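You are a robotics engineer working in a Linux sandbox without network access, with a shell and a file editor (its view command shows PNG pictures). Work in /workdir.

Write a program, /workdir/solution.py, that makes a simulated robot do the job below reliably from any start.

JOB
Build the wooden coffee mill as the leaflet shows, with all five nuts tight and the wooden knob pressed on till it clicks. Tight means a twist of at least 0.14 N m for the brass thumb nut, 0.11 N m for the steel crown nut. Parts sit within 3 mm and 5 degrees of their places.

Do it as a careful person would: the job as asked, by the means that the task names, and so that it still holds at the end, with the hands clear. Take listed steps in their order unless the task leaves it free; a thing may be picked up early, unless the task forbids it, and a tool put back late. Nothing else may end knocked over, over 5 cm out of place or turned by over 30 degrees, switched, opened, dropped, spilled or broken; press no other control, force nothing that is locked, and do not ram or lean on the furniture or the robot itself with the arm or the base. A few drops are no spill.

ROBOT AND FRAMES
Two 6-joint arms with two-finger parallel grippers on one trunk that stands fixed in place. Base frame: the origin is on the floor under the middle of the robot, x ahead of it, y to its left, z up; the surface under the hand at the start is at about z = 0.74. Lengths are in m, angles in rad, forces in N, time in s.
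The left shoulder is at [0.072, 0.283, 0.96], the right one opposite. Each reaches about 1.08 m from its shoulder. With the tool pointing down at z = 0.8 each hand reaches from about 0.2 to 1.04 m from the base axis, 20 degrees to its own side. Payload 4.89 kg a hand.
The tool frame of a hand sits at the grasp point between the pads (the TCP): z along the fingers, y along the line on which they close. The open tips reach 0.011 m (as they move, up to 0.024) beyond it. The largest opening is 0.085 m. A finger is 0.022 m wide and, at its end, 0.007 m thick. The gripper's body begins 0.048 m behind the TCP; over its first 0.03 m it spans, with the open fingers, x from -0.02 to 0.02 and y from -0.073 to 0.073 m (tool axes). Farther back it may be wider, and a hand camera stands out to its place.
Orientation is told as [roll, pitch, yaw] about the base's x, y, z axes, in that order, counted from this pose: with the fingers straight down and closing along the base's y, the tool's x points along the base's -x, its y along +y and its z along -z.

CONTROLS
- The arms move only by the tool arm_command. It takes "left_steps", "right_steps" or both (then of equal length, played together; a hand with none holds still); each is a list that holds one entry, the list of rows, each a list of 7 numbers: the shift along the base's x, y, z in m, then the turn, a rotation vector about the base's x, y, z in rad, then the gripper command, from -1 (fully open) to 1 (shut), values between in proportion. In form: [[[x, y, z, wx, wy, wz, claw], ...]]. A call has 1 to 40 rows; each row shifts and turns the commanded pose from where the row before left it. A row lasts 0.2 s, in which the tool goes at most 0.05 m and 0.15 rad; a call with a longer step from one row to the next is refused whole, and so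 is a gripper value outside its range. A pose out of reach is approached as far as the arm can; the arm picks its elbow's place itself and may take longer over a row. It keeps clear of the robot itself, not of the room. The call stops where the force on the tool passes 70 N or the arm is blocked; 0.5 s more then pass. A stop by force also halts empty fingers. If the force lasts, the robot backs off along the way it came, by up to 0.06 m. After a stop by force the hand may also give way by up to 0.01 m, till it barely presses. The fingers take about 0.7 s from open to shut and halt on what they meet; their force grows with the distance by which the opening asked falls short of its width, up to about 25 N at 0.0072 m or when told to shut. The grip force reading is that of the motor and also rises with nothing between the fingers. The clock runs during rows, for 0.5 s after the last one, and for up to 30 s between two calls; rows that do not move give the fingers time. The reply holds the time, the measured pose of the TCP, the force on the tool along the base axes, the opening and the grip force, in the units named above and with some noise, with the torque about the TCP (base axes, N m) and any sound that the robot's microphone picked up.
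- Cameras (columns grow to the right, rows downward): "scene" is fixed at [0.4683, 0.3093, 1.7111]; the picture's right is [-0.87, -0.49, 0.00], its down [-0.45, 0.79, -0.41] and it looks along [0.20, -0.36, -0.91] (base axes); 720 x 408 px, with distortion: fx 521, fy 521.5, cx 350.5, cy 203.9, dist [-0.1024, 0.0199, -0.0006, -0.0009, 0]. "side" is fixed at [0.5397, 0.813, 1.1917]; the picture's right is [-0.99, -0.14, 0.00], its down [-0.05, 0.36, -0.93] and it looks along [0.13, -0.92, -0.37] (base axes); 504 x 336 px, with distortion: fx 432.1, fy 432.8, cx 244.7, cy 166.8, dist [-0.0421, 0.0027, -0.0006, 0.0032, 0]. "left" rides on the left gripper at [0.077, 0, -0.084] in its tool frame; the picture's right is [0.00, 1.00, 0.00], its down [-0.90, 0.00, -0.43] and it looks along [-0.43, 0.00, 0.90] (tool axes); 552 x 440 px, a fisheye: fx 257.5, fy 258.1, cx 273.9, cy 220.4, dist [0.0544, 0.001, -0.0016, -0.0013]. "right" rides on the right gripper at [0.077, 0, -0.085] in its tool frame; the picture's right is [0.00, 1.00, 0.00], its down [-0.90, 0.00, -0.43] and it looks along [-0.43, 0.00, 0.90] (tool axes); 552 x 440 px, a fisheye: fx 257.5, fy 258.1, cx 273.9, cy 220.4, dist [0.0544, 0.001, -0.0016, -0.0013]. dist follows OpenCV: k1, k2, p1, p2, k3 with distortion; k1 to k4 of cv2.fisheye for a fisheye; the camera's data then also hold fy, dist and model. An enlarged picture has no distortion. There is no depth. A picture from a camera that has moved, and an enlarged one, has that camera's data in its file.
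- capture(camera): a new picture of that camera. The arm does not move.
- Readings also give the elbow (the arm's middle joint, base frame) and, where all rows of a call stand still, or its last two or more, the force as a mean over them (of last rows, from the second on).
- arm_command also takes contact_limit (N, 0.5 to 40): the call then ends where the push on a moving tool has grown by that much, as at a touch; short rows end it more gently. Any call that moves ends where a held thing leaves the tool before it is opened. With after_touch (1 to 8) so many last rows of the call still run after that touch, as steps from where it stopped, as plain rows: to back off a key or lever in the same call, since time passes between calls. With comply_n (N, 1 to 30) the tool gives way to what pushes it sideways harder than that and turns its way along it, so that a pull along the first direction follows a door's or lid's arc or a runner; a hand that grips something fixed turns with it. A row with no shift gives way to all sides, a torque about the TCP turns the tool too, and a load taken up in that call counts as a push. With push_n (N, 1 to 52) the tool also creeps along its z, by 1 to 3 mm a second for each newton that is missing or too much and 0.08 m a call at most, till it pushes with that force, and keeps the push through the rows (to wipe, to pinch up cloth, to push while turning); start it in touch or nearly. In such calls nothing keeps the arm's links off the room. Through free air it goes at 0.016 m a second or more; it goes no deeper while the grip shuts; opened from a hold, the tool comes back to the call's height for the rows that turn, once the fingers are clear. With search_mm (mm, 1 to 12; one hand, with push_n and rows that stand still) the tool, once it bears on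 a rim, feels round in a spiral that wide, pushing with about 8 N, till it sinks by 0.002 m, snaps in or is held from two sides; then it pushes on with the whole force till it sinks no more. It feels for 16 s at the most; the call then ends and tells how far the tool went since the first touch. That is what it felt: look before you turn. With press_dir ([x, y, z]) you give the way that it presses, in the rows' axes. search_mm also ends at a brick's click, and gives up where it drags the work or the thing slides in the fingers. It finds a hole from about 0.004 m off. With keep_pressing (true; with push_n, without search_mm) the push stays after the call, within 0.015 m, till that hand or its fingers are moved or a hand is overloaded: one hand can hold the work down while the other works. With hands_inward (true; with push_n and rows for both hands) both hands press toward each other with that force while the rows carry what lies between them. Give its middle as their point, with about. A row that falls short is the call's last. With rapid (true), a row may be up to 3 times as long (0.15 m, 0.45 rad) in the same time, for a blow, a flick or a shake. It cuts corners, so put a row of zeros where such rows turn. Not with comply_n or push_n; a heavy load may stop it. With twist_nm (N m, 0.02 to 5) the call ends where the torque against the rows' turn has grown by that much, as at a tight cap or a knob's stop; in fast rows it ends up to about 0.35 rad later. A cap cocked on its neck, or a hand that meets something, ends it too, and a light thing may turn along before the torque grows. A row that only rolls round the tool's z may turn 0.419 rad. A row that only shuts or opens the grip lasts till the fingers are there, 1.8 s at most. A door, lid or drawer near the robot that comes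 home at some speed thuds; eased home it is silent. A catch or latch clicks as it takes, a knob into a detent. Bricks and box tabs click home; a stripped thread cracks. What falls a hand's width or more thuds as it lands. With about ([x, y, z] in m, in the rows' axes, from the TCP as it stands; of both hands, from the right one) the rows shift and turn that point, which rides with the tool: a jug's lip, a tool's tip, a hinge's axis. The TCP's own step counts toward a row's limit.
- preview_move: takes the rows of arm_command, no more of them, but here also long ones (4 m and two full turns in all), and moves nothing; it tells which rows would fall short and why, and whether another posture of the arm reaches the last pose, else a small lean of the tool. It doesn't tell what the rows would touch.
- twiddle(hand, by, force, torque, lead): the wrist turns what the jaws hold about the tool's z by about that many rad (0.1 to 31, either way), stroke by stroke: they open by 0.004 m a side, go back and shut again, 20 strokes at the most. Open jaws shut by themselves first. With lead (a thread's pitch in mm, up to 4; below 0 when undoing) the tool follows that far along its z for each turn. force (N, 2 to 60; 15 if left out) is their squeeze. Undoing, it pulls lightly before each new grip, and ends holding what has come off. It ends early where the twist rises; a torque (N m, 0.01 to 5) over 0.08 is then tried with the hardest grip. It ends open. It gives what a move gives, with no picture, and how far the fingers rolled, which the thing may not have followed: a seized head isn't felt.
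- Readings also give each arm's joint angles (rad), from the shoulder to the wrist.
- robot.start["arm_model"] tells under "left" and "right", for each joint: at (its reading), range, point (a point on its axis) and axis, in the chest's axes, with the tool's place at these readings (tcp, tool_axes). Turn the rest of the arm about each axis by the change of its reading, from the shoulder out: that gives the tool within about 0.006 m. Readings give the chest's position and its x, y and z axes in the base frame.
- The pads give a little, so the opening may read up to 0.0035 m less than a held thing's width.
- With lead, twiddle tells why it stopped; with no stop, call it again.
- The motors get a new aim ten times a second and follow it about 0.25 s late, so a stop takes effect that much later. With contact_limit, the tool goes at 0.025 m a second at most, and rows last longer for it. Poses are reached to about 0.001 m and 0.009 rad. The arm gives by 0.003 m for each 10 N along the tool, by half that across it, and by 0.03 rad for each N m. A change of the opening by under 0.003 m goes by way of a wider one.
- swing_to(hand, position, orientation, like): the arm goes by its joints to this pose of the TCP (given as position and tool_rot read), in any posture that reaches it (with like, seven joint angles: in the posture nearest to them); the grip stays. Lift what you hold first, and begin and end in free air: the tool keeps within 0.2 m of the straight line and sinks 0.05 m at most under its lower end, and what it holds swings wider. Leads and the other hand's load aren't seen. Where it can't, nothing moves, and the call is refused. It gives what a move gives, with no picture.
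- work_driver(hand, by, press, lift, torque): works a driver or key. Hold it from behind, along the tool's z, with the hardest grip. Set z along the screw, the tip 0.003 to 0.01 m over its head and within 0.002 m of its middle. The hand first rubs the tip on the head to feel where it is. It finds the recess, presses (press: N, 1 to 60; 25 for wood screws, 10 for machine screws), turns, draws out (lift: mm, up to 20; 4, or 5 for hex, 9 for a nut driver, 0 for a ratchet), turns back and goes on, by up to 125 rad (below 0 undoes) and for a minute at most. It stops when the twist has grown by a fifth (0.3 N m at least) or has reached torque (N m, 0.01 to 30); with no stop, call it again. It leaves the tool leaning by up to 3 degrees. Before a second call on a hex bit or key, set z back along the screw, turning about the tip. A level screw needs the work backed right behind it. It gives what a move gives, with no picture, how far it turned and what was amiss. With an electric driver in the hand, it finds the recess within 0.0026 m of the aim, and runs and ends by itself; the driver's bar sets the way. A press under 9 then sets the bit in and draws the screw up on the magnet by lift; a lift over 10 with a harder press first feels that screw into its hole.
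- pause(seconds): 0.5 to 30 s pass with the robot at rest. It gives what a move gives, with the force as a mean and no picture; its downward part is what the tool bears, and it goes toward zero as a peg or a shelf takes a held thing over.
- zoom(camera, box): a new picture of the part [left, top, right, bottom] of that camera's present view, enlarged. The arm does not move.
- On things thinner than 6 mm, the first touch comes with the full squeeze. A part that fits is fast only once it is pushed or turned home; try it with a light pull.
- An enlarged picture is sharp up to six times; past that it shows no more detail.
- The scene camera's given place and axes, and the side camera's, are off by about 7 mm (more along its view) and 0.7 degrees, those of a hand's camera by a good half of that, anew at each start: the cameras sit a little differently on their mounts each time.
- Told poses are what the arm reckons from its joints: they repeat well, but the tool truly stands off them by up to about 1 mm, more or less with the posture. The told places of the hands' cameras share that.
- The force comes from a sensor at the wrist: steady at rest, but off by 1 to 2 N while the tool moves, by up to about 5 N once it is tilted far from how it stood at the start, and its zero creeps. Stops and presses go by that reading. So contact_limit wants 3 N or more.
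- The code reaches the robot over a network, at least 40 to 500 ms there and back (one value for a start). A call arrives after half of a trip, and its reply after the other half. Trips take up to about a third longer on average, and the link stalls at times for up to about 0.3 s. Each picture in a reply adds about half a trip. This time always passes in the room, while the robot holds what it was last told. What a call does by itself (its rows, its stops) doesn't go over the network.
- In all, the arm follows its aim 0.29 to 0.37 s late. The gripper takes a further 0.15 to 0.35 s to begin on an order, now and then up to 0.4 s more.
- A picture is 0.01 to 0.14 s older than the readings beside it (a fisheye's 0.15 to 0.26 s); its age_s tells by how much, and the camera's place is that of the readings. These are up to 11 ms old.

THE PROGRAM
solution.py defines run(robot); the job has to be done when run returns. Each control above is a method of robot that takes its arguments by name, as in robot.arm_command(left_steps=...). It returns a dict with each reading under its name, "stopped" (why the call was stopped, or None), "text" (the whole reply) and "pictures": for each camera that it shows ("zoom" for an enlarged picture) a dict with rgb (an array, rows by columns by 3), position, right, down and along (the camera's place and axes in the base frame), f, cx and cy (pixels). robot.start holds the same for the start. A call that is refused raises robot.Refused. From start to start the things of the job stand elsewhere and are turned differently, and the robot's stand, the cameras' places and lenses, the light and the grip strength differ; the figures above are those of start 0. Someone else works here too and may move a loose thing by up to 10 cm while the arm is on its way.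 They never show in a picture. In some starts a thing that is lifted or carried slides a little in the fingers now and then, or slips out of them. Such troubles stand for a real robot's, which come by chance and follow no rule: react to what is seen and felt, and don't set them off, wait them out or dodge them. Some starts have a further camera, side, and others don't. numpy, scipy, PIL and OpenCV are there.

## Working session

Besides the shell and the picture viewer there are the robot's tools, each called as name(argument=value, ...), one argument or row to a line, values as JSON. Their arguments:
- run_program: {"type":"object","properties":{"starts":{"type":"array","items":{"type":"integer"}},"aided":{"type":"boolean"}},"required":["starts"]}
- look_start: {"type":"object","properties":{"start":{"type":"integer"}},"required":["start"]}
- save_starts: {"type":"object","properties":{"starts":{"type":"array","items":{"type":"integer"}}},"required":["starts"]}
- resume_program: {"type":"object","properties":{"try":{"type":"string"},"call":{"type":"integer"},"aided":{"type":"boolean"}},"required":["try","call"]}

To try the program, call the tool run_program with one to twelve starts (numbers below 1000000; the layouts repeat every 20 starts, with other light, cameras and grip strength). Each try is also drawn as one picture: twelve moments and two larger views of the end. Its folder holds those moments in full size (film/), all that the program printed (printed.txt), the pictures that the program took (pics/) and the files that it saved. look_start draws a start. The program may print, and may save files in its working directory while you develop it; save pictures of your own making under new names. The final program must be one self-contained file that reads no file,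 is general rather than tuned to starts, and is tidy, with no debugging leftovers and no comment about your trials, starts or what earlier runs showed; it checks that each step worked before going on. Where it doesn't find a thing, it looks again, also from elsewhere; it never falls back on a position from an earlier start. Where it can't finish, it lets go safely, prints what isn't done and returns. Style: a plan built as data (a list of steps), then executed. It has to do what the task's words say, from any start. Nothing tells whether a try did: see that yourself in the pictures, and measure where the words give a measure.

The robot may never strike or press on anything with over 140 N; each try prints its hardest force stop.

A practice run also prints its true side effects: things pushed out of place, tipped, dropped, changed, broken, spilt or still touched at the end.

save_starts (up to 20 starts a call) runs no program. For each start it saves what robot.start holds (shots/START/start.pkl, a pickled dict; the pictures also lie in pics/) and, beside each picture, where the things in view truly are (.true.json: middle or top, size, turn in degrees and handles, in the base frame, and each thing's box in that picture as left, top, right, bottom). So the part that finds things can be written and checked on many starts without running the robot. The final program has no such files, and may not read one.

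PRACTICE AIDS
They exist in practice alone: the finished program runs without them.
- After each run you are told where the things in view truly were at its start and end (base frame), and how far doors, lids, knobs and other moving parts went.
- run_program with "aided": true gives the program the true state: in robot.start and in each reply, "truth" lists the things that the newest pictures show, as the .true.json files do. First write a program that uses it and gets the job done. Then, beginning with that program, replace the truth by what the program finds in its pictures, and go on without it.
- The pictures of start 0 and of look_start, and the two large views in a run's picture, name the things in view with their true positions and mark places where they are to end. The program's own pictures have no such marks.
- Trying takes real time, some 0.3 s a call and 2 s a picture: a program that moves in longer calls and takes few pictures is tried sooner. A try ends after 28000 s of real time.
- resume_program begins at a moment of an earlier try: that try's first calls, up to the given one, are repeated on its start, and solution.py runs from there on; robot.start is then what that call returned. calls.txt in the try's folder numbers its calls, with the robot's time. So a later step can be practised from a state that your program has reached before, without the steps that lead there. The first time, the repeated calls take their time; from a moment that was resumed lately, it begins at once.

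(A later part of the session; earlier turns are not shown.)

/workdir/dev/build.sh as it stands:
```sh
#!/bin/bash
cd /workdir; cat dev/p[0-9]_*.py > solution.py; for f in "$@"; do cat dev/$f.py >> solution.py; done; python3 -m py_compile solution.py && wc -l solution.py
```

```bash
cd /workdir; sed -n 1,360p dev/p6*.py
```

```text
# ---------------------------------------------------------------- how parts are handled

ANY_TURN = np.arange(-5, 7) * FULL / 12
LOOKING_HEIGHT = 0.13
OVERTRAVEL = 0.005
STROKE = 5.8
CRANK_PLAY = 0.065
MEETING_POINT = (0.68, 0.0, 1.02)


@dataclass(frozen=True)
class Grip:
    """A part's width, the height of the fingertips over its underside, and the openings for taking and leaving it.

    holds lists the places (x, y, yaw) of the hand on the part, and leans how far it may lean back there.
    """
    width: float
    tips: float
    opening: float
    release: float
    holds: tuple = ((0.0, 0.0, 0.0),)
    leans: tuple = (0.0, 0.12, 0.2, 0.3, 0.4)

    def hand_poses(self, lean):
        along = Pose((0.0, 0.0, finger_length(self.width)))
        return [Pose.leaning((x, y, self.tips + 0.011 * math.sin(lean)), yaw, lean) * along for x, y, yaw in self.holds]


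def rescue_grip(width, tips, x=0.0, yaw=0.0, leans=(0.0, 0.5)):
    opening = min(width + 0.014, WIDEST)
    return Grip(width, tips, opening, opening, ((x, 0.0, yaw), (x, 0.0, yaw + HALF)), leans)


BY_THE_ENDS = rescue_grip(0.0764, 0.001, yaw=HALF, leans=(0.0, 0.2, 0.5))
RESCUES = {FLAT_PANEL: [BY_THE_ENDS, rescue_grip(PANEL.height, 0.001, yaw=QUARTER)],
           FLAT_RAIL: [BY_THE_ENDS, rescue_grip(RAIL.height, 0.001, yaw=QUARTER)],
           LYING_NUT: [rescue_grip(0.022, 0.002, -0.002)], LYING_SPINDLE: [rescue_grip(0.01, 0.001, -0.009)],
           LYING_SPACER: [rescue_grip(0.018, 0.0015)], LYING_KNOB: [rescue_grip(0.0255, 0.003, -0.006)]}


def rescues(kind):
    """The grips for a fallen part."""
    return RESCUES.get(kind) or [rescue_grip(0.0764, max(0.001, kind.middle.p[2] - 0.012), 0.004)]


@dataclass(frozen=True)
class Fitting:
    """A part, its seat on the frame or on another part, and how far over the seat it first meets the mill.

    mark is what the part is aimed at; without one it is aimed by the posts. A part that is centred ends on the mill's axis,
    wherever its mark leans. One that is sideways points at the hand that is going to steady the crank. One that catches
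    is held by its seat.
    """
    kind: Kind
    grip: Grip
    seat: Pose
    entry: float
    mark: Kind = None
    on: Kind = FRAME
    centred: bool = False
    sideways: bool = False
    catches: bool = False
    clicks: bool = False


@dataclass(frozen=True)
class Screwing:
    """How the nut that was put on last is tightened: its grip, the height at which it ends, and the torque."""
    grip: Grip
    mark: Kind
    height: float
    torque: float
    steadied: bool = False


@dataclass
class Load:
    """A thing in a hand and its pose in the hand's axes.

    bias is the shift that a picture shows when it has not slid, and slid how far it is thought to have slid down since.
    """
    thing: Thing
    grip: Grip
    held: Pose
    bias: Pose
    slid: float = 0.0

    @property
    def upright(self):
        return self.held * self.thing.kind.upright


def effort(hand, pose, rise):
    """How ill a pose, and the way up from it, suits an arm."""
    stretch, roll = max(hand.stretch(pose), hand.stretch(pose.shifted(z=rise))), abs(hand.roll(pose)) + 0.6 * (1 - pose.R[2, 2])
    joints, askew = hand.joints(pose), abs(rot_z(hand.heading(pose))[:, 1] @ pose.R[:, 2])
    if stretch > LONGEST_STRETCH or roll > WIDEST_ROLL or joints[:, 2].min() < TABLE + 0.11 or pose.R[2, 0] > 0.5:
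        return math.inf
    failures = sum(flat(pose.p - other.p) < 0.04 and np.trace(pose.R.T @ other.R) > 2.85 for other in hand.shunned)
    return (6 * failures + 0.15 * roll + 8 * max(0.0, roll - 2.6) + 25 * max(0.0, stretch - 0.78)
            + 8 * max(0.0, -hand.sign * joints[0, 1] - 0.03) + 10 * max(0.0, askew - 0.7)
            + 40 * max(0.0, 0.3 - joints[:, 0].min()) + 30 * max(0.0, 0.35 - pose.R[2, 2]))


def crowding(reliefs, points):
    """How near points come to known things and, counting less, to clutter."""
    return sum(trust * weight * math.tanh(max(0.0, overlap(relief, points) + margin) / 0.01)
               for trust, widened in zip((1.0, 0.5), reliefs) for relief, margin, weight in zip(widened, MARGINS, (12, 4, 1)))


def overhang(kind, held):
    """How far a camera has to go beyond a mark to see it past the part in its hand."""
    return max(0.0, -0.057 - held(kind.foot)[:, 0].min())


class Builder:
    """Both hands at the bench. Its steps raise a Mishap where their check fails."""

    def __init__(self, robot):
        self.robot, self.bench = robot, Bench()
        self.hands = [Hand(robot, "left"), Hand(robot, "right")]
        self.worker = self.wanted = self.astray = None
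        self.surveys, self.views, self.trail = 0, [], np.array([hand.home.p for hand in self.hands])

    # ---- getting about

    def clear_height(self, hand, poses):
        """The lowest height at which a hand and its load pass over everything in all of these poses."""
        known, clutter = self.bench.reliefs()
        relief = np.maximum(np.maximum(known[-1], clutter[-1]), TABLE + 0.012)
        load = hand.load.held(hand.load.thing.kind.foot) if hand.load else np.zeros((1, 3))
        return [pose.p[2] + overlap(relief, np.vstack([hand.body(pose, hand.opening), pose(load)])) + 0.018 for pose in poses]

    def travel(self, hand, goal):
        """Up, across at a clear height, and down."""
        start = hand.aim
        z = max(start.p[2], goal.p[2])
        z = max(z, *self.clear_height(hand, hand.between(start.at_height(z), goal.at_height(z), np.linspace(0, 1, 40))))
        hand.move(start.at_height(z), goal.at_height(z), goal)

    def park(self, hand):
        if flat(hand.pose.p - hand.home.p) > 0.01 or abs(hand.pose.p[2] - hand.home.p[2]) > 0.01:
            self.travel(hand, hand.home)

    def other(self, hand):
        return self.hands[hand is self.hands[0]]

    def engage(self, hand):
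        """Makes room for a hand to work, unless the other is holding something out to it."""
        if not self.other(hand).load:
            self.park(self.other(hand))
        self.worker = hand

    def nearest_hand(self, point):
        return min(self.hands, key=lambda hand: flat(point - hand.base))

    def hover(self, hand, point, height, yaw, turns=(0.0,)):
        """Brings a camera over a point, as straight over it and as low as the reach and the things around allow."""
        wanted = [hand.camera_at(point + UP * height, yaw + turn) for turn in turns]
        heights = self.clear_height(hand, [hand.within_reach(pose) for pose in wanted])
        poses = [hand.within_reach(pose.at_height(max(pose.p[2], z))) for pose, z in zip(wanted, heights)]
        costs = [30 * flat(pose.p - ideal.p) + 8 * (pose.p[2] - ideal.p[2]) + 0.15 * abs(turn)
                 + 30 * max(0.0, 0.33 - pose.p[0]) + 50 * (abs(hand.roll(pose)) > WIDEST_ROLL)
                 for pose, ideal, turn in zip(poses, wanted, turns)]
        self.travel(hand, poses[int(np.argmin(costs))])

    # ---- looking

    def survey(self):
        """Pictures the table tile by tile, each time from other places, and takes stock of it."""
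        left, right = self.hands
        offset = np.array([-0.04, 0.08 * (-1) ** self.surveys, 0.0]) * (self.surveys > 0)
        self.surveys, self.views = self.surveys + 1, []
        rows = [(0.37, 0.39, 0.0), (0.63, 0.62, 0.0), (0.89, 0.72, 0.25)]
        for hand, y, tiles in ((left, 0.27, rows), (right, -0.03, rows), (right, -0.33, rows[::-1])):
            self.engage(hand)
            for x, camera_x, lean in tiles:
                self.travel(hand, hand.within_reach(hand.camera_at(offset + (camera_x, y, TABLE + 0.43), 0.0, lean)))
                self.views.append((hand, hand.look(padded((x, y, TABLE), 0.165))))
        self.take_stock()

    def take_stock(self):
        for hand, view in self.views:
            view.camera = view.hand_pose * hand.mount
            usual = np.median([other.table_warmth for owner, other in self.views if owner is hand])
            view.table_warmth = min(view.table_warmth, usual + 0.02)
        self.bench.identify([view for _, view in self.views], self.astray)

    def calibrate(self, side):
        """Finds how a camera really sits on its hand, from pictures of one nut with the hand in many poses."""
        hand = next(hand for hand in self.hands if hand.side == side)
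        nut = min(self.bench.all_loose(NUT),
                  key=lambda nut: flat(nut.pose.p - hand.base) + 3 * max(0.0, 0.15 - flat(nut.pose.p - self.bench.mill.pose.p)))
        self.engage(hand)
        heading, top, seen = hand.heading(Pose(nut.top)), nut.top, []
        for roll, x, y, z in ((2.5, 0, 0, 0), (1.3, 0, 0, 0.1), (1.3, 0, 0, 0), (0, 0, 0.06, 0), (0, -0.06, 0, 0), (0, 0, -0.06, 0),
                              (-1.3, 0, 0, 0), (-1.3, 0, 0, 0.1), (-2.5, 0, 0, 0)):
            self.hover(hand, top + rot_z(heading) @ (x, y, 0.0), 0.17 + z, heading + roll)
            view = hand.look(padded(top, 0.032))
            score, pose = locate(view, NUT, nut.pose, 0.016)
            if score < 0.5:
                self.bench.doubts.append((NUT, nut.pose.p))
                raise Mishap("the nut is not where it was seen")
            seen.append((view, view.project(pose.p + UP * NUT.height)))

        def misses(change):
            point = top + (change[6], change[7], 0.0)
            for view, _ in seen:
                view.camera = view.hand_pose * hand.told_mount.nudged(change[:6])
            return np.concatenate([(view.project(point) - uv) / view.scale(point) / 0.0002 for view, uv in seen]
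                                  + [change[:3] / 0.005, change[3:6] / 0.01])

        fit = least_squares(misses, np.zeros(8), x_scale=1e-3)
        if np.abs(fit.fun[:-6]).max() > 5:
            raise Mishap("the pictures of the nut do not agree")
        hand.mount = hand.told_mount.nudged(fit.x[:6])

    def measure(self, hand, thing, yaw):
        """Measures a loose thing from close above. Gives how like its kind it looks: 1 is just enough."""
        kind, guess = thing.kind, thing.pose
        reach, turn = (0.003, 0.0) if thing.base else (0.012 + 0.2 * kind.radius, kind.period / 2)
        along_slot = np.linspace(-0.2, 0.2, 5) * kind.radius if thing.base else [0.0]
        for _ in range(2):
            before = thing.pose
            self.hover(hand, thing.top, kind.distance, yaw, ANY_TURN)
            view = hand.look(padded(before(kind.outline.points), reach + along_slot[-1] + 0.006))
            score, pose = max((locate(view, kind, before * Pose((x, 0.0, 0.0)), reach, turn) for x in along_slot), key=FIRST)
            likeness = score / (kind.least_score * 0.8 ** self.bench.doubted(kind, guess))
            if likeness < 1:
                self.bench.doubts.append((kind, guess.p))
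                break
            thing.put(kind.right_way_round(view, pose))
            if flat(pose.p - before.p) < 0.005:
                break
        return likeness

    def measure_board(self, hand, thing, yaw):
        """Like measure, but from two sides: so a board is told from edges at other heights, and its tilt is seen."""
        kind, guess, views = thing.kind, thing.pose, []
        for side in (-0.035, 0.035):
            self.hover(hand, guess((0.0, side, kind.height)), 0.21, yaw, ANY_TURN)
            views.append(hand.look(padded(guess((0.0, 0.0, 0.7 * kind.height)), 0.085)))
        if kind.board:
            score, thing.kind, pose = locate_board(views, kind.board, guess.p)
        else:
            score, pose = search(views, kind, around(guess.p, 0.012), guess.p[2], 0.001, guess.yaw + np.linspace(-0.1, 0.1, 9))[0]
        thing.put(Pose(pose.p, guess.R) if thing.base else pose)
        likeness = score / (0.55 if kind.board else 0.5)
        if likeness < 1:
            self.bench.doubts.append((kind, guess.p))
        return likeness

    def examine(self, hand, thing, yaw):
        """Measures a loose thing, and makes sure that it is what the survey took it for."""
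        if self.measure(hand, thing, yaw) < 1:
            raise Mishap(f"the {thing.kind.name} is not where it was seen")

    def seek(self, part):
        """Looks closely at the places where a part that is astray may lie, and settles on the one that is most like it."""
        views, seen = [view for _, view in self.views], []
        for thing in self.bench.suspects(views, part, [part] + [look for look in RESCUES if look.part is part], self.trail):
            hand = self.nearest_hand(thing.pose.p)
            self.engage(hand)
            if thing.base:
                self.examine(hand, thing.base, hand.pose.yaw)
            trust = 0.7 ** self.bench.doubted(thing.kind, thing.pose)
            measure = self.measure_board if part in (PANEL, RAIL) else self.measure
            seen.append((trust * measure(hand, thing, hand.pose.yaw), thing))
            if seen[-1][0] > 1.4:
                break
        likeness, thing = max(seen, key=FIRST, default=(0.0, None))
        if likeness < 0.8:
            raise Mishap(f"the {part.name} is not to be found")
        self.bench.loose.insert(0, thing)
        self.bench.map_clutter(views)

    def find_front(self):
        """Turns the frame's axes so that its white label is at the front."""
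        mill = self.bench.mill
        hand = self.nearest_hand(mill.pose.p)
        self.engage(hand)
        self.examine(hand, mill, hand.heading(mill.pose))
        contrasts = []
        for side in (mill.pose, mill.pose.turned(HALF)):
            self.hover(hand, side((0.0, -0.11, 0.0)), 0.2, hand.pose.yaw, ANY_TURN)
            strip = side(LABEL_STRIP)
            contrasts.append(label_contrast(hand.look(padded(strip[::25, ::140], 0.01)), strip))
        if max(contrasts) < 0.08 + 2 * max(0.0, min(contrasts)):
            raise Mishap("the frame's label is not to be made out")
        mill.put(mill.pose.turned(HALF * int(np.argmax(contrasts))))

    def sight(self, hand, thing, mark, yaw):
        """Measures the mill, and then the mark under a thing's place, from straight above. Gives the pose that the mark asks for."""
        mill = self.bench.mill
        if mark:
            focus = thing.pose.at_height(TABLE + mark.height).p
            near = np.abs(mill.pose(DECK.points) - focus)[:, :2].max(1) < 0.085
            landmark, turn = Kind("mill", DECK.only(near), FULL), 0.0
        else:
            landmark, turn = POSTS, round(wrap(yaw - mill.pose.yaw) / QUARTER) * QUARTER
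            focus = mill.pose.turned(turn)((-STUD_SPAN, 0.0, POSTS.height))
        ahead = overhang(hand.load.thing.kind, hand.load.held) if hand.load else 0.0
        self.hover(hand, focus + rot_z(yaw) @ (ahead, 0.0, 0.0), LOOKING_HEIGHT, yaw)
        view = hand.look(padded(mill.pose.turned(turn)(landmark.outline.points), 0.014))
        score, pose = locate(view, landmark, mill.pose.turned(turn), 0.012, 0.15)
        if score < 0.28:
            raise Mishap("the mill is not where it was seen")
        mill.put(pose.turned(-turn))
        if not mark:
            return thing.pose
        guess, reach = thing.pose.at_height(TABLE), 0.005 if thing.base is mill else 0.014
        view = hand.look(padded(guess(mark.outline.points), reach + 0.006))
        score, pose = locate(view, mark, guess, reach, mark.period / 2)
        if score < 0.16:
            raise Mishap(f"the {mark.name} is not to be seen")
        turned = abs(wrap(pose.yaw - guess.yaw)) > 0.07
        return Pose((*pose.p[:2], thing.pose.p[2]), pose.R if turned else guess.R)

    # ---- taking and mounting

    def seat_of(self, fitting):
        seat = self.bench.first(fitting.on).pose * fitting.seat
        return Pose.level(seat.p, self.other(self.nearest_hand(seat.p)).sign * QUARTER) if fitting.sideways else seat

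    def choose(self, thing, grips, seats, rise):
        """The hand, its grip and pose on a thing, the thing's axes and the seat that need least effort and leave most room.

        A seat of None stands for the other hand, to which a board is held out by its ends with the camera under it.
        """
        kind, reliefs = thing.kind, self.bench.reliefs((thing, thing.base))
        caution = 2 if kind.fallen else 1

        def taking(hand, grip, pose):
            return effort(hand, pose, 0.05) + caution * crowding(reliefs, hand.body(pose, grip.opening))

        @functools.lru_cache(maxsize=None)
        def taking_again(hand, seat):
            if kind.board and (seat * kind.middle).R[2, 2] > 0.99:
                return 7 + taking(hand, BY_THE_ENDS, seat * kind.middle * BY_THE_ENDS.hand_poses(0.0)[0])
            return 14 + taking(hand, grips[0], seat * grips[0].hand_poses(0.5)[0]) if seat.R[2, 2] > 0.99 else 0.0

        def leaving(hand, grip, hold, seat):
            if seat is None:
                return 0.0 if hold.R[0, 0] < -0.95 else math.inf
            cost = effort(hand, seat * hold, rise)
            if not kind.fallen or cost == math.inf:
                return cost
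            cost += caution * crowding(reliefs, hand.body(seat * hold, grip.opening))
            return cost + 2 * flat(seat.p - thing.pose.p) + taking_again(hand, seat)

        options = []
        for hand, grip in itertools.product([hand for hand in self.hands if not hand.load], grips):
            for lean, hold in ((lean, hold) for lean in grip.leans for hold in grip.hand_poses(lean)):
                cost, pose = min(((taking(hand, grip, pose * hold), pose) for pose in kind.alike(thing.pose)), key=FIRST)
                cost += 2 * (lean > 0) + 8 * lean + 40 * overhang(kind, hold.inverse()) + 0.4 * (hand is not self.worker)
                options.append((cost, hand, grip, hold, pose))
        least, choice = math.inf, None
        for cost, hand, grip, hold, pose in sorted(options, key=FIRST):
```

```bash
cd /workdir; sed -n 361,720p dev/p6*.py; cat dev/p7*.py
```

```text
            for seat in seats:
                total = cost + leaving(hand, grip, hold, seat) if cost < least else math.inf
                if total < least:
                    least, choice = total, (hand, grip, hold, pose, seat)
        if not choice:
            raise Mishap(f"the {kind.name} is out of reach")
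        return choice

    def take(self, thing, grips, seats, rise):
        """Takes a thing up for one of the seats. Gives the hand that holds it, and that seat."""
        measured_by, fallen = [], thing.kind.fallen
        for _ in range(12):
            hand, grip, hold, pose, seat = self.choose(thing, grips, seats, rise)
            self.engage(hand)
            if hand not in measured_by:
                for each in filter(None, (thing.base, thing)):
                    self.examine(hand, each, (pose * hold).yaw)
                measured_by.append(hand)
            elif not fallen or all(hand.reaches(place * hold) for place in (pose, seat) if place):
                break
        else:
            raise Mishap(f"the {thing.kind.name} is out of reach")
        thing.put(pose)
        hand.set_opening(grip.opening)
        self.reach_down(hand, pose * hold, max(thing.top[2] + 0.003, TABLE + 0.04), 0.025 if fallen else 0.002)
        if thing.base:
            self.straighten(hand, thing)
        hand.set_opening(0.0)
        if not hand.holds(grip.width):
            hand.set_opening(grip.opening)
            self.bench.doubts.append((thing.kind, thing.pose.p))
            raise Mishap(f"the fingers did not close on the {thing.kind.name}")
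        seen, due = hand.pose.inverse() * thing.pose, hold.inverse()
        pitch = math.atan2(seen.R[0, 2], seen.R[2, 2]) - math.atan2(due.R[0, 2], due.R[2, 2])
        held = Pose((seen.p[0], due.p[1], seen.p[2]), rot_vec([0.0, pitch, 0.0]) @ due.R)
        bias, support = self.glance(hand, thing.kind, held)
        if support > 0.65 and abs(bias.p[2]) > 0.0035 and not fallen:
            hand.set_opening(grip.opening)
            raise Mishap(f"the {thing.kind.name} was gripped off its middle")
        hand.load = Load(thing, grip, held, bias if support > 0.45 else Pose())
        self.bench.loose.remove(thing)
        if self.other(hand).load:
            self.other(hand).load, hand.load.thing = None, self.bench.next_in_rack(thing.kind)[0]
            self.withdraw(self.other(hand))
        hand.move(hand.aim.shifted(z=0.025), step=0.01)
        self.check_load(hand)
        return hand, seat

    def straighten(self, hand, thing):
        """Brings open fingers, and with them a part that leans in the rack, over the middle of its slot."""
        way = min(thing.base.pose(IN_THE_RACK[thing.kind]) - thing.pose.p, key=flat)
        shift = hand.pose.R[:, 1] * (hand.pose.R[:, 1] @ way)
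        if flat(shift) > 0.003:
            hand.move(hand.aim.shifted(*shift), step=0.005)
            thing.put(thing.pose.shifted(*shift))

    def set_down(self, hand, pose):
        """Lowers the thing in a hand by feel until it rests, near a pose, and leaves it."""
        goal = pose * hand.load.held.inverse()
        self.travel(hand, goal.shifted(z=0.045))
        hand.settle(goal.shifted(z=0.03), hand.load.held.p[None], 0.0005)
        hand.feel((0.0, 0.0, -0.03 - OVERTRAVEL), 4, 0.002)
        self.let_go(hand)

    def stand_up(self, thing):
        """Rights a fallen part in a clear place; or moves it there as it lies, if the hand has no room to lean."""
        kind, places = thing.kind, [Pose.level(point, yaw) for point in self.bench.clearings(thing) for yaw in ANY_TURN]
        if not places:
            raise Mishap(f"there is no room to stand the {kind.name} up")
        seats = [place * kind.raised for place in places] + [place for place in places if kind in RESCUES and abs(place.yaw) < 1.1]
        hand, seat = self.take(thing, rescues(kind), seats, 0.05)
        self.set_down(hand, seat)
        ends = seat * kind.upright
        self.bench.loose.insert(0, Thing(kind.righted, Pose.level(ends.p, ends.yaw)) if ends.R[2, 2] > 0.8 else Thing(kind, seat))

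    def hold_out(self, thing):
        """Holds a flat board upright in the air for the other hand; or first moves it as it lies, where it is easier to take."""
        places = [Pose.level(point, yaw) for point in self.bench.clearings(thing) for yaw in ANY_TURN]
        hand, place = self.take(thing, rescues(thing.kind), [None] + places, 0.05)
        if place:
            self.set_down(hand, place)
            self.bench.loose.insert(0, Thing(thing.kind, place))
            return
        goal = min((Pose.level(MEETING_POINT, side - 0.5 * hand.sign) * hand.load.upright.inverse() for side in (QUARTER, -QUARTER)),
                   key=lambda pose: pose.R[0, 2])
        goal = goal.at_height(max(goal.p[2], *self.clear_height(hand, [goal])))
        self.travel(hand, Pose.level(goal.p, goal.yaw))
        hand.move(goal)
        self.check_load(hand)
        upright = hand.pose * hand.load.upright
        self.bench.loose.insert(0, Thing(thing.kind.part, Pose.level(upright.p, upright.yaw)))

    def fetch(self, fitting):
        """Takes a part up, after seeking and righting it if need be. Gives the hand that holds it and the part as it is to sit."""
        part, base = fitting.kind, self.bench.first(fitting.on)
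        if self.astray is part:
            self.seek(part)
        elif self.wanted is fitting:
            self.astray = part
        self.wanted = fitting
        for _ in range(6):
            thing = self.bench.all_loose(part)[0]
            if not self.astray:
                self.trail = np.array([thing.pose.p] * 2)
            if thing.kind.raised:
                self.stand_up(thing)
            elif thing.kind.board:
                self.hold_out(thing)
            else:
                seats = [seat * thing.kind.upright.inverse() for seat in part.alike(self.seat_of(fitting))]
                hand, seat = self.take(thing, RESCUES.get(thing.kind, [fitting.grip]), seats, fitting.entry + 0.015)
                return hand, Thing(part, base.pose.inverse() * seat * thing.kind.upright, base)
        raise Mishap(f"the {part.name} cannot be stood up")

    def reach_down(self, hand, goal, top, leeway=0.002):
        """Brings open fingers down to a pose, by feel from where anything is near. They may stop short by the leeway."""
        over = goal.at_height(min(top + finger_length(hand.opening) + 0.005, goal.p[2] + 0.045))
        self.travel(hand, over.at_height(max(over.p[2], self.clear_height(hand, [goal])[0] - 0.01)))
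        if hand.aim.p[2] < over.p[2] + 0.006 or not hand.feel(UP * (over.p[2] - hand.aim.p[2]), 4, 0.005):
            hand.settle(over, np.zeros((1, 3)), 0.0006)
            if not hand.feel(UP * (goal.p[2] - hand.aim.p[2]), 4, 0.005):
                return
        if hand.pose.p[2] > goal.p[2] + leeway:
            hand.shunned.append(goal)
            raise Mishap("the fingers came down on something")
        hand.move(hand.aim.shifted(z=0.001))

    def glance(self, hand, kind, held):
        """How a picture shows a part shifted from its pose in the hand, and the share of its edges that bear this out."""
        outline = kind.fine.placed(held)
        view = hand.look(padded(hand.pose(np.vstack([outline.points, outline.points - UP * 0.008])), 0.008))
        view.camera = hand.mount
        return track(view, outline)

    def follow_load(self, hand):
        """Makes up for a part that has slid down or tipped, both from where it is due and from where it was seen at first."""
        self.check_load(hand)
        load = hand.load
        shift, support = self.glance(hand, load.thing.kind, load.held)

        def extent(change):
            return max(-change.p[2] / 0.0013, abs(change.R[0, 2]) / 0.04)

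        slide = min(shift, shift * load.bias.inverse(), key=extent)
        if support > 0.5 and extent(slide) > 1:
            load.held, load.slid = slide * load.held, load.slid + max(0.0, -slide.p[2])

    def check_load(self, hand):
        if not hand.holds(hand.load.grip.width):
            raise Mishap(f"the {hand.load.thing.kind.name} has slipped from the fingers")

    def mount(self, fitting):
        hand, thing = self.fetch(fitting)
        for attempt in range(3):
            try:
                mouth = self.sight(hand, thing, fitting.mark, (thing.pose * hand.load.upright.inverse()).yaw)
                if not fitting.centred:
                    thing.put(mouth)
                self.follow_load(hand)
                if self.lower(hand, fitting, mouth, thing.pose, groping=attempt > 0):
                    break
            except Mishap:
                if not self.regain(hand, thing):
                    raise
            hand.move(hand.aim.at_height((thing.pose * hand.load.upright.inverse()).p[2] + fitting.entry + 0.01), step=0.01)
        else:
            raise Mishap(f"the {fitting.kind.name} does not go into its seat")
        self.bench.mounted.append(thing)
        self.astray = None
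        self.let_go(hand)

    def lower(self, hand, fitting, mouth, seat, groping):
        """Lowers the part in a hand through the mouth into its seat. Tells whether it got there."""
        held = hand.load.upright
        above, goal = mouth.shifted(z=fitting.entry + 0.003) * held.inverse(), seat * held.inverse()
        self.travel(hand, above.shifted(z=0.01))
        hand.settle(above, held(ring(0.0 if fitting.mark else STUD_SPAN, 0.0, 4)), 0.00035)
        weight = hand.weigh() if fitting.catches else None
        self.check_load(hand)
        end, heard = goal.p - UP * (OVERTRAVEL + hand.load.slid), ""

        def seated():
            return "snap" in heard if fitting.clicks else hand.pose.p[2] - goal.p[2] < min(0.003, 0.55 * fitting.entry)

        for limit in (4, 6):
            touched = hand.feel((end - above.p) * (end[2] - hand.aim.p[2]) / (end[2] - above.p[2]), limit, 0.002)
            heard += hand.reply["text"]
            self.check_load(hand)
            if not touched and not fitting.clicks:
                raise Mishap(f"the {fitting.kind.name} meets no seat")
            if seated():
                break
        if groping and not seated():
            hand.send([STILL] * 2, push_n=6, search_mm=3, press_dir=[0.0, 0.0, -1.0])
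            heard += hand.reply["text"]
            self.check_load(hand)
        return seated() or fitting.catches and self.caught(hand, weight)

    def caught(self, hand, weight):
        """Pulls lightly at a part of some weight. If the mill comes along, the part is fast, and all is eased down again."""
        fast = hand.feel(UP * 0.011, 3, 0.002) or hand.weigh() > weight + 1.0
        if fast:
            hand.feel(-UP * (0.011 + OVERTRAVEL), 4, 0.002)
        return fast

    def regain(self, hand, thing):
        """Feels in the seat for a part that has left the fingers right over it. Tells whether it is held again."""
        goal, grip = thing.pose * hand.load.upright.inverse(), hand.load.grip
        hand.send([STILL] * 3)
        if hand.holds(grip.width) or flat(hand.pose.p - goal.p) > 0.008:
            return False
        hand.move(hand.aim.at_height(max(hand.aim.p[2], goal.p[2] + 0.02)), step=0.01)
        hand.set_opening(grip.opening)
        hand.move(goal.at_height(hand.aim.p[2]))
        hand.feel((0.0, 0.0, goal.p[2] - hand.aim.p[2]), 4, 0.005)
        hand.set_opening(0.0)
        if not hand.holds(grip.width):
            hand.set_opening(grip.opening)
        return hand.holds(grip.width)

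    def let_go(self, hand):
        hand.set_opening(hand.load.grip.release)
        hand.load = None
        hand.move(hand.aim.shifted(z=0.03), step=0.012)

    # ---- tightening

    def tighten(self, screwing):
        """Spins the last nut down with a light grip until it seats, and then draws it to its torque."""
        nut, grip = self.bench.mounted[-1], screwing.grip
        if screwing.steadied:
            hand = self.hands[int(self.bench.first(CRANK).pose.R[1, 0] > 0)]
        else:
            hand = min(self.hands, key=lambda hand: flat(nut.pose.p - hand.base) + 0.1 * (hand is not self.worker))
        self.reach_down(hand, self.sight_nut(hand, nut, screwing), nut.top[2])
        if screwing.steadied:
            self.steady_crank(self.other(hand))
        self.spin_down(hand, nut, grip)
        for _ in range(2):
            hand.read(self.robot.twiddle(hand=hand.side, by=2, force=15, torque=screwing.torque, lead=1.0))
            hand.aim, hand.claw = hand.pose, 1 - 2 * hand.opening / WIDEST
            if "rose to the torque" in (hand.reply["stopped"] or ""):
                break
        else:
            raise Mishap(f"the {nut.kind.name} does not come tight")
        if screwing.steadied:
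            hand.set_opening(grip.width - 0.004)
            hand.spin(0.23, twist_nm=0.05)
            hand.set_opening(grip.opening)
            self.withdraw(self.other(hand))
        hand.move(hand.aim.shifted(z=0.03), step=0.015)

    def sight_nut(self, hand, nut, screwing):
        """Measures a nut on its thread, and the crank if that is under it. Gives the hand's pose for turning the nut."""
        self.engage(hand)
        hand.set_opening(screwing.grip.opening)
        heading = hand.heading(nut.pose)
        axis = Pose.level(self.sight(hand, nut, screwing.mark, heading).p, heading).at_height(TABLE + screwing.height)
        if screwing.steadied:
            crank = self.bench.first(CRANK)
            view = hand.look(padded(crank.pose(ring(CRANK.radius, 0.006)), 0.004))
            score, pose = locate(view, CRANK_ARM, crank.pose, 0.004, HALF)
            if score < 0.25:
                raise Mishap("the crank is not to be seen")
            crank.put(Pose.level(crank.pose.p, pose.yaw))
        return axis * screwing.grip.hand_poses(0.0)[0]

    def spin_down(self, hand, nut, grip):
        """Strokes of nearly a whole turn. A nut that sticks before its thread is used up is eased back first."""
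        axis = hand.aim
        for _ in range(13):
            hand.spin(STROKE / 2 - hand.roll(hand.pose))
            hand.set_opening(grip.width - 0.0045)
            angle, stuck = hand.spin(-STROKE, twist_nm=0.06)
            nut.screwed -= angle
            if stuck and nut.screwed < 28:
                nut.screwed -= hand.spin(min(1.5, -angle))[0]
                stuck = False
            hand.set_opening(grip.release)
            hand.move(axis.turned(hand.aim.yaw - axis.yaw))
            if stuck:
                return
        raise Mishap(f"the {nut.kind.name} does not run down its thread")

    def steady_crank(self, hand):
        """Puts two fingers loosely astride the crank's arm, from beyond its end, so that the spindle cannot spin."""
        crank = self.bench.first(CRANK).pose
        goal = Pose.leaning(crank((0.055, 0.0, 0.0)), crank.yaw + HALF, 0.96) * Pose((0.0, 0.0, finger_length(0.02)))
        hand.set_opening(0.024)
        self.travel(hand, goal * Pose((0.0, 0.0, 0.14)))
        hand.move(goal * Pose((0.0, 0.0, 0.05)), step=0.03)
        if hand.feel(goal.p - hand.aim.p, 4, 0.005) and np.linalg.norm(goal.p - hand.pose.p) > 0.004:
            raise Mishap("the fingers did not get round the crank")
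        hand.set_opening(0.016)

    def withdraw(self, hand):
        """Eases a hand open, draws it out along its fingers and parks it."""
        hand.set_opening(hand.opening + 0.008)
        hand.move(hand.aim * Pose((0.0, 0.0, 0.03)), step=0.015)
        hand.move(hand.aim * Pose((0.0, 0.0, 0.11 * (hand.pose.R[2, 2] < 0.8))))
        self.park(hand)

    # ---- finishing

    def turn_crank(self, screwing):
        """Turns the spindle by its crown nut till the crank points as in the leaflet, and back to the middle of their play."""
        mill, crank, crown = (self.bench.first(kind) for kind in (FRAME, CRANK, CROWN))
        hand = min(self.hands, key=lambda hand: flat(mill.pose.p - hand.base) + 0.1 * (hand is not self.worker))
        for attempt in range(4):
            hold = self.sight_nut(hand, crown, screwing)
            angle = wrap(mill.pose.yaw - crank.pose.yaw)
            if attempt and abs(angle) < 0.05:
                return
            play = math.copysign(CRANK_PLAY, angle)
            self.reach_down(hand, hold, crown.top[2])
            hand.spin(-angle / 2 - hand.roll(hand.pose))
            hand.set_opening(screwing.grip.width - 0.0045)
            hand.move(hand.aim.shifted(*(mill.pose((-0.0004, 0.0, 0.0)) - hold.p)[:2]))
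            blocked = any(hand.spin(turn, twist_nm=0.07)[1] for turn in (-2 * play, angle + 3 * play, -play))
            hand.set_opening(screwing.grip.release)
            hand.move(hand.aim.shifted(z=0.03), step=0.015)
            if blocked:
                raise Mishap("the crank does not turn freely")
            crank.put(crank.pose.turned(angle))
        raise Mishap("the crank does not stay where it is turned")

    def stand_clear(self):
        for hand in self.hands:
            self.park(hand)

    def free_hands(self):
        """Leaves both hands empty and parked, whatever they were doing. A part that is still held goes back where it was."""
        for hand in sorted(self.hands, key=lambda hand: (bool(hand.load), hand.pose.R[2, 2])):
            if hand.load and hand.holds(hand.load.grip.width):
                self.engage(hand)
                thing, hold = hand.load.thing, hand.load.held.inverse()
                self.set_down(hand, min(thing.kind.alike(thing.pose), key=lambda pose: effort(hand, pose * hold, 0.05)))
            if hand.load:
                thing, hand.load = hand.load.thing, None
                self.astray, self.trail = thing.kind.part, np.array([thing.pose.p, hand.pose.p])
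            if hand.pose.p[2] < hand.home.p[2] - 0.05:
                self.withdraw(hand)
        self.stand_clear()


# ---------------------------------------------------------------- the plan

def seat_at(z, x=0.0, y=0.0, turn=0.0):
    return Pose.level((0.0, 0.0, z), turn) * Pose((x, y, 0.0))


def wall(turn):
    return Fitting(PANEL, Grip(0.006, 0.051, 0.02, 0.014), seat_at(0.014, y=-0.045, turn=turn), 0.069)


def thumb_nut(corner):
    fitting = Fitting(NUT, Grip(0.022, 0.004, 0.034, 0.031), seat_at(0.1, STUD_SPAN, STUD_SPAN, corner * QUARTER), 0.008, STUD, catches=True)
    return [(f"put thumb nut {corner + 1} on its stud", Builder.mount, fitting),
            (f"tighten thumb nut {corner + 1}", Builder.tighten, Screwing(Grip(0.0225, 0.0045, 0.034, 0.031), NUT_ON_STUD, 0.094, 0.2))]


CROWN_SCREWING = Screwing(Grip(0.023, 0.002, 0.035, 0.032), CROWN_ON_SPINDLE, 0.175, 0.16, steadied=True)

PLAN = [
    ("look over the table", Builder.survey),
    ("calibrate the left camera", Builder.calibrate, "left"),
    ("calibrate the right camera", Builder.calibrate, "right"),
    ("find the parts", Builder.take_stock),
    ("find the frame's front", Builder.find_front),
    ("put the drawer in", Builder.mount,
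     Fitting(DRAWER, Grip(0.058, 0.022, 0.072, 0.068, ((0.0, 0.01, QUARTER), (0.0, 0.01, -QUARTER))), seat_at(0.014, y=-0.0135), 0.069)),
    ("put the right wall in", Builder.mount, wall(QUARTER)),
    ("put the back wall in", Builder.mount, wall(HALF)),
    ("put the left wall in", Builder.mount, wall(-QUARTER)),
    ("put the front rail in", Builder.mount, Fitting(RAIL, Grip(0.006, 0.0135, 0.02, 0.014), seat_at(0.058, y=-0.045), 0.025)),
    ("put the top plate on", Builder.mount,
     Fitting(PLATE, Grip(0.0435, 0.002, 0.058, 0.056, ((0.0, 0.0352, 0.0), (0.0, -0.0352, 0.0))), seat_at(0.084), 0.024)),
    *(step for corner in (0, 2, 1, 3) for step in thumb_nut(corner)),
    ("put the ring burr in", Builder.mount, Fitting(BURR, Grip(0.048, 0.017, 0.06, 0.058), seat_at(0.078), 0.016, PLATE_HOLE)),
    ("put the spindle in", Builder.mount,
     Fitting(SPINDLE, Grip(0.007, 0.0875, 0.02, 0.02), seat_at(0.076), 0.026, BURR_FLANGE, sideways=True)),
    ("put the hopper on", Builder.mount, Fitting(HOPPER, Grip(0.02, 0.03, 0.032, 0.03), seat_at(0.094), 0.091, SHAFT, centred=True)),
    ("put the spacer on", Builder.mount, Fitting(SPACER, Grip(0.018, 0.002, 0.03, 0.026), seat_at(0.134), 0.051, SHAFT)),
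    ("put the grind wheel on", Builder.mount, Fitting(WHEEL, Grip(0.04, 0.0015, 0.052, 0.048), seat_at(0.146), 0.039, SHAFT)),
    ("put the lock ring on", Builder.mount, Fitting(LOCK, Grip(0.026, 0.0015, 0.038, 0.034), seat_at(0.154), 0.031, SHAFT)),
    ("put the crank on", Builder.mount,
     Fitting(CRANK, Grip(0.02, 0.002, 0.032, 0.028, ((0.0, 0.0, 0.0), (0.0, 0.0, HALF))), seat_at(0.163), 0.022, SQUARE, sideways=True)),
    ("put the crown nut on", Builder.mount, Fitting(CROWN, Grip(0.0235, 0.0015, 0.035, 0.032), seat_at(0.181), 0.004, THREAD, catches=True)),
    ("tighten the crown nut", Builder.tighten, CROWN_SCREWING),
    ("press the knob on", Builder.mount,
     Fitting(KNOB, Grip(0.0255, 0.012, 0.038, 0.036), seat_at(0.002, CRANK_THROW), 0.024, PIN, on=CRANK, catches=True, clicks=True)),
    ("turn the crank to the side", Builder.turn_crank, CROWN_SCREWING),
    ("stand clear", Builder.stand_clear),
]
ATTEMPTS = 7


def perform(builder, title, action, *arguments):
    """Does a step. After a mishap the hands are freed, the table is looked over anew, and the step is begun again."""
    for attempt in range(ATTEMPTS):
        try:
            if attempt:
                builder.free_hands()
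                builder.survey()
            action(builder, *arguments)
            return True
        except (Mishap, builder.robot.Refused) as trouble:
            print(f"{title}: {trouble}")
    return False


def run(robot):
    builder = Builder(robot)
    for index, step in enumerate(PLAN):
        if not perform(builder, *step):
            perform(builder, "let go", Builder.free_hands)
            print("Not done:", "; ".join(title for title, *_ in PLAN[index:]))
            return
    print("The coffee mill is built.")
```

```bash
cd /workdir; dev/build.sh; python3 -m pyflakes solution.py 2>&1 | head; awk '{ if (length($0) > 128) print FILENAME": "FNR": "length($0) }' dev/p[0-9]_*.py; cat dev/mock.py | head -120; nproc; free -g
```

```text
1753 solution.py
python3.13: No module named pyflakes
dev/p2_hand.py: 98: 129
dev/p3_parts.py: 45: 131
dev/p3_parts.py: 98: 130
dev/p3_parts.py: 125: 135
dev/p3_parts.py: 126: 135
dev/p3_parts.py: 159: 129
dev/p3_parts.py: 162: 129
dev/p3_parts.py: 169: 132
dev/p4_search.py: 55: 132
dev/p4_search.py: 97: 129
dev/p4_search.py: 98: 137
dev/p4_search.py: 120: 132
dev/p5_bench.py: 141: 131
dev/p6_steps.py: 198: 132
dev/p6_steps.py: 248: 130
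dev/p6_steps.py: 295: 133
dev/p6_steps.py: 430: 131
dev/p6_steps.py: 434: 130
dev/p6_steps.py: 437: 129
dev/p6_steps.py: 444: 133
dev/p6_steps.py: 454: 131
dev/p7_plan.py: 14: 141
dev/p7_plan.py: 16: 136
dev/p7_plan.py: 28: 137
dev/p7_plan.py: 39: 133
dev/p7_plan.py: 44: 137
dev/p7_plan.py: 45: 141
dev/p7_plan.py: 48: 133
exec(open('/workdir/dev/tools.py').read())
KN={k.name:k for k in (FRAME,*LOOSE_KINDS)}
class Mock:
    class Refused(Exception): pass
    def __init__(s,i):
        s.start=pickle.load(open(f'/workdir/shots/{i}/start.pkl','rb')); s.r=dict(s.start); s.t=0; s.width=0; s.spun=0; s.calls=0; s.pics=0; s.warn=set()
    def zoom(s,camera,box):
        s.pics+=1
        if min(box[2]-box[0],box[3]-box[1])<24: s.warn.add('box')
        return dict(pictures=dict(zoom=dict(rgb=np.zeros((16,16,3)),f=600,cx=8,cy=8)))
    def twiddle(s,hand,**k): s.spun=0; s.t+=15; return dict(s.r,stopped='the twist at the wrist rose to the torque asked for')
    def arm_command(s,**k):
        side='left' if 'left_steps' in k else 'right'; h=[h for h in B.hands if h.side==side][0]; rows=k[side+'_steps'][0]; s.calls+=1
        assert 1<=len(rows)<=40,len(rows)
        p=h.aim; stop=None; roll=h.roll(p)
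        for r in rows:
            r=np.array(r); rolling=np.linalg.norm(np.cross(r[3:6],p.R[:,2]))<1e-3 and not r[:3].any()
            assert np.linalg.norm(r[:3])<=0.05 and np.linalg.norm(r[3:6])<=(0.419 if rolling else 0.15),r
            p=p.nudged(r[:6]); s.t+=0.2
            if h.stretch(p)>0.8135: s.warn.add(f'{TITLE} stretch {h.stretch(p):.3f}')
            roll+=wrap(h.roll(p)-roll)
            if abs(roll)>3.02: s.warn.add(f'{TITLE} roll')
        if 'contact_limit' in k and R.width and h.load: stop='touch'
        if k.get('twist_nm')==0.06:
            s.spun+=5.8
            if s.spun>38: stop='torque'
        w=max((1-rows[-1][6])*0.0425,s.width if rows[-1][6]>0.99 else 0); s.t+=0.8
        s.r=dict(s.r,stopped=stop,text='heard: snap',**{side+'_position':p.p,side+'_tool_rot':Rotation.from_matrix(p.R).as_euler('xyz'),side+'_opening':w}); return s.r
def locate(view,kind,guess,reach,turn=0): return 0.9,guess
def track(v,o): return Pose(),0.9
def identify(self,views,astray=None):
    L,self.clutter=pickle.load(open(f'/workdir/my/stock{I}.pkl','rb'))
    th=[Thing(KN[n],Pose.level(p,y)) for n,p,y in L]; self.mill=th[0]; self.loose=th[1:]
    self.loose+=[Thing(k,Pose(p),th[1]) for k,ps in IN_THE_RACK.items() for p in ps]
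Bench.identify=identify
_ch=Builder.choose
def ch(self,t,grip,seats,rise):
    c=_ch(self,t,grip,seats,rise); hand,grip,hold,pose,seat=c; R.width=grip.width
    rel=self.bench.reliefs((t,t.base)); g=pose*hold
    CH[TITLE]=(hand.side[0],round(math.acos(min(1,hold.R[2,2])),2),round(crowding(rel,g(hand_shell(grip.opening))),1),round(effort(hand,g,0.05),1),round(effort(hand,seat*hold,rise),1),t.kind.name)
    if os.environ.get('WHY') and (CH[TITLE][1]>0 or CH[TITLE][2]>2) and TITLE not in SEEN:
        SEEN.add(TITLE); sh=hand_shell(grip.opening); best=[]
        for h0 in grip.hand_poses(0.0):
            for p in t.kind.alike(t.pose):
                best.append((effort(hand,p*h0,0.05)+crowding(rel,(p*h0)(sh)),effort(hand,p*h0,0.05),p*h0))
        c0,e0,g0=min(best,key=lambda b:b[0]); P=g0(sh); why=[]
        for nm,ws in zip('kc',rel):
            for r,m in zip(ws,MARGINS):
                o=sample(r,map_cells(P))-P[:,2]; k=o.argmax()
                if o[k]+m>0: why.append((nm,m,round(float(o[k]),3),sh[k].round(3).tolist(),P[k].round(2).tolist()))
        print('  WHY',TITLE,CH[TITLE][:3],round(c0,1),round(e0,1),t.pose.p.round(2),why[:2])
    return c
SEEN=set()
Builder.choose=ch
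_hv=Builder.hover
def hv(self,hand,point,height,*a):
    _hv(self,hand,point,height,*a); c=(hand.pose*hand.mount).p
    if flat(c-point)>0.015 or c[2]-point[2]>height+0.06: R.warn.add(f'{TITLE[4:]} look off {flat(c-point):.2f} h {c[2]-point[2]:.2f}')
Builder.hover=hv
for I in map(int,sys.argv[1:]):
    SEEN.clear(); R=Mock(I); B=Builder(R); CH={}
    for TITLE,action,*a in PLAN:
        try: action(B,*a)
        except Mishap as e:
            if 'label' not in str(e): print(I,TITLE,e); break
    print(I,f't={R.t:.0f} calls={R.calls} pics={R.pics}',''.join(c[0] for c in CH.values()),[c for c in CH.values() if c[1]>0 or c[2]>1.2 or max(c[3:5])>1.2],sorted(R.warn),flush=True)
2
               total        used        free      shared  buff/cache   available
Mem:               3           0           3           0           0           3
Swap:              0           0           0
```

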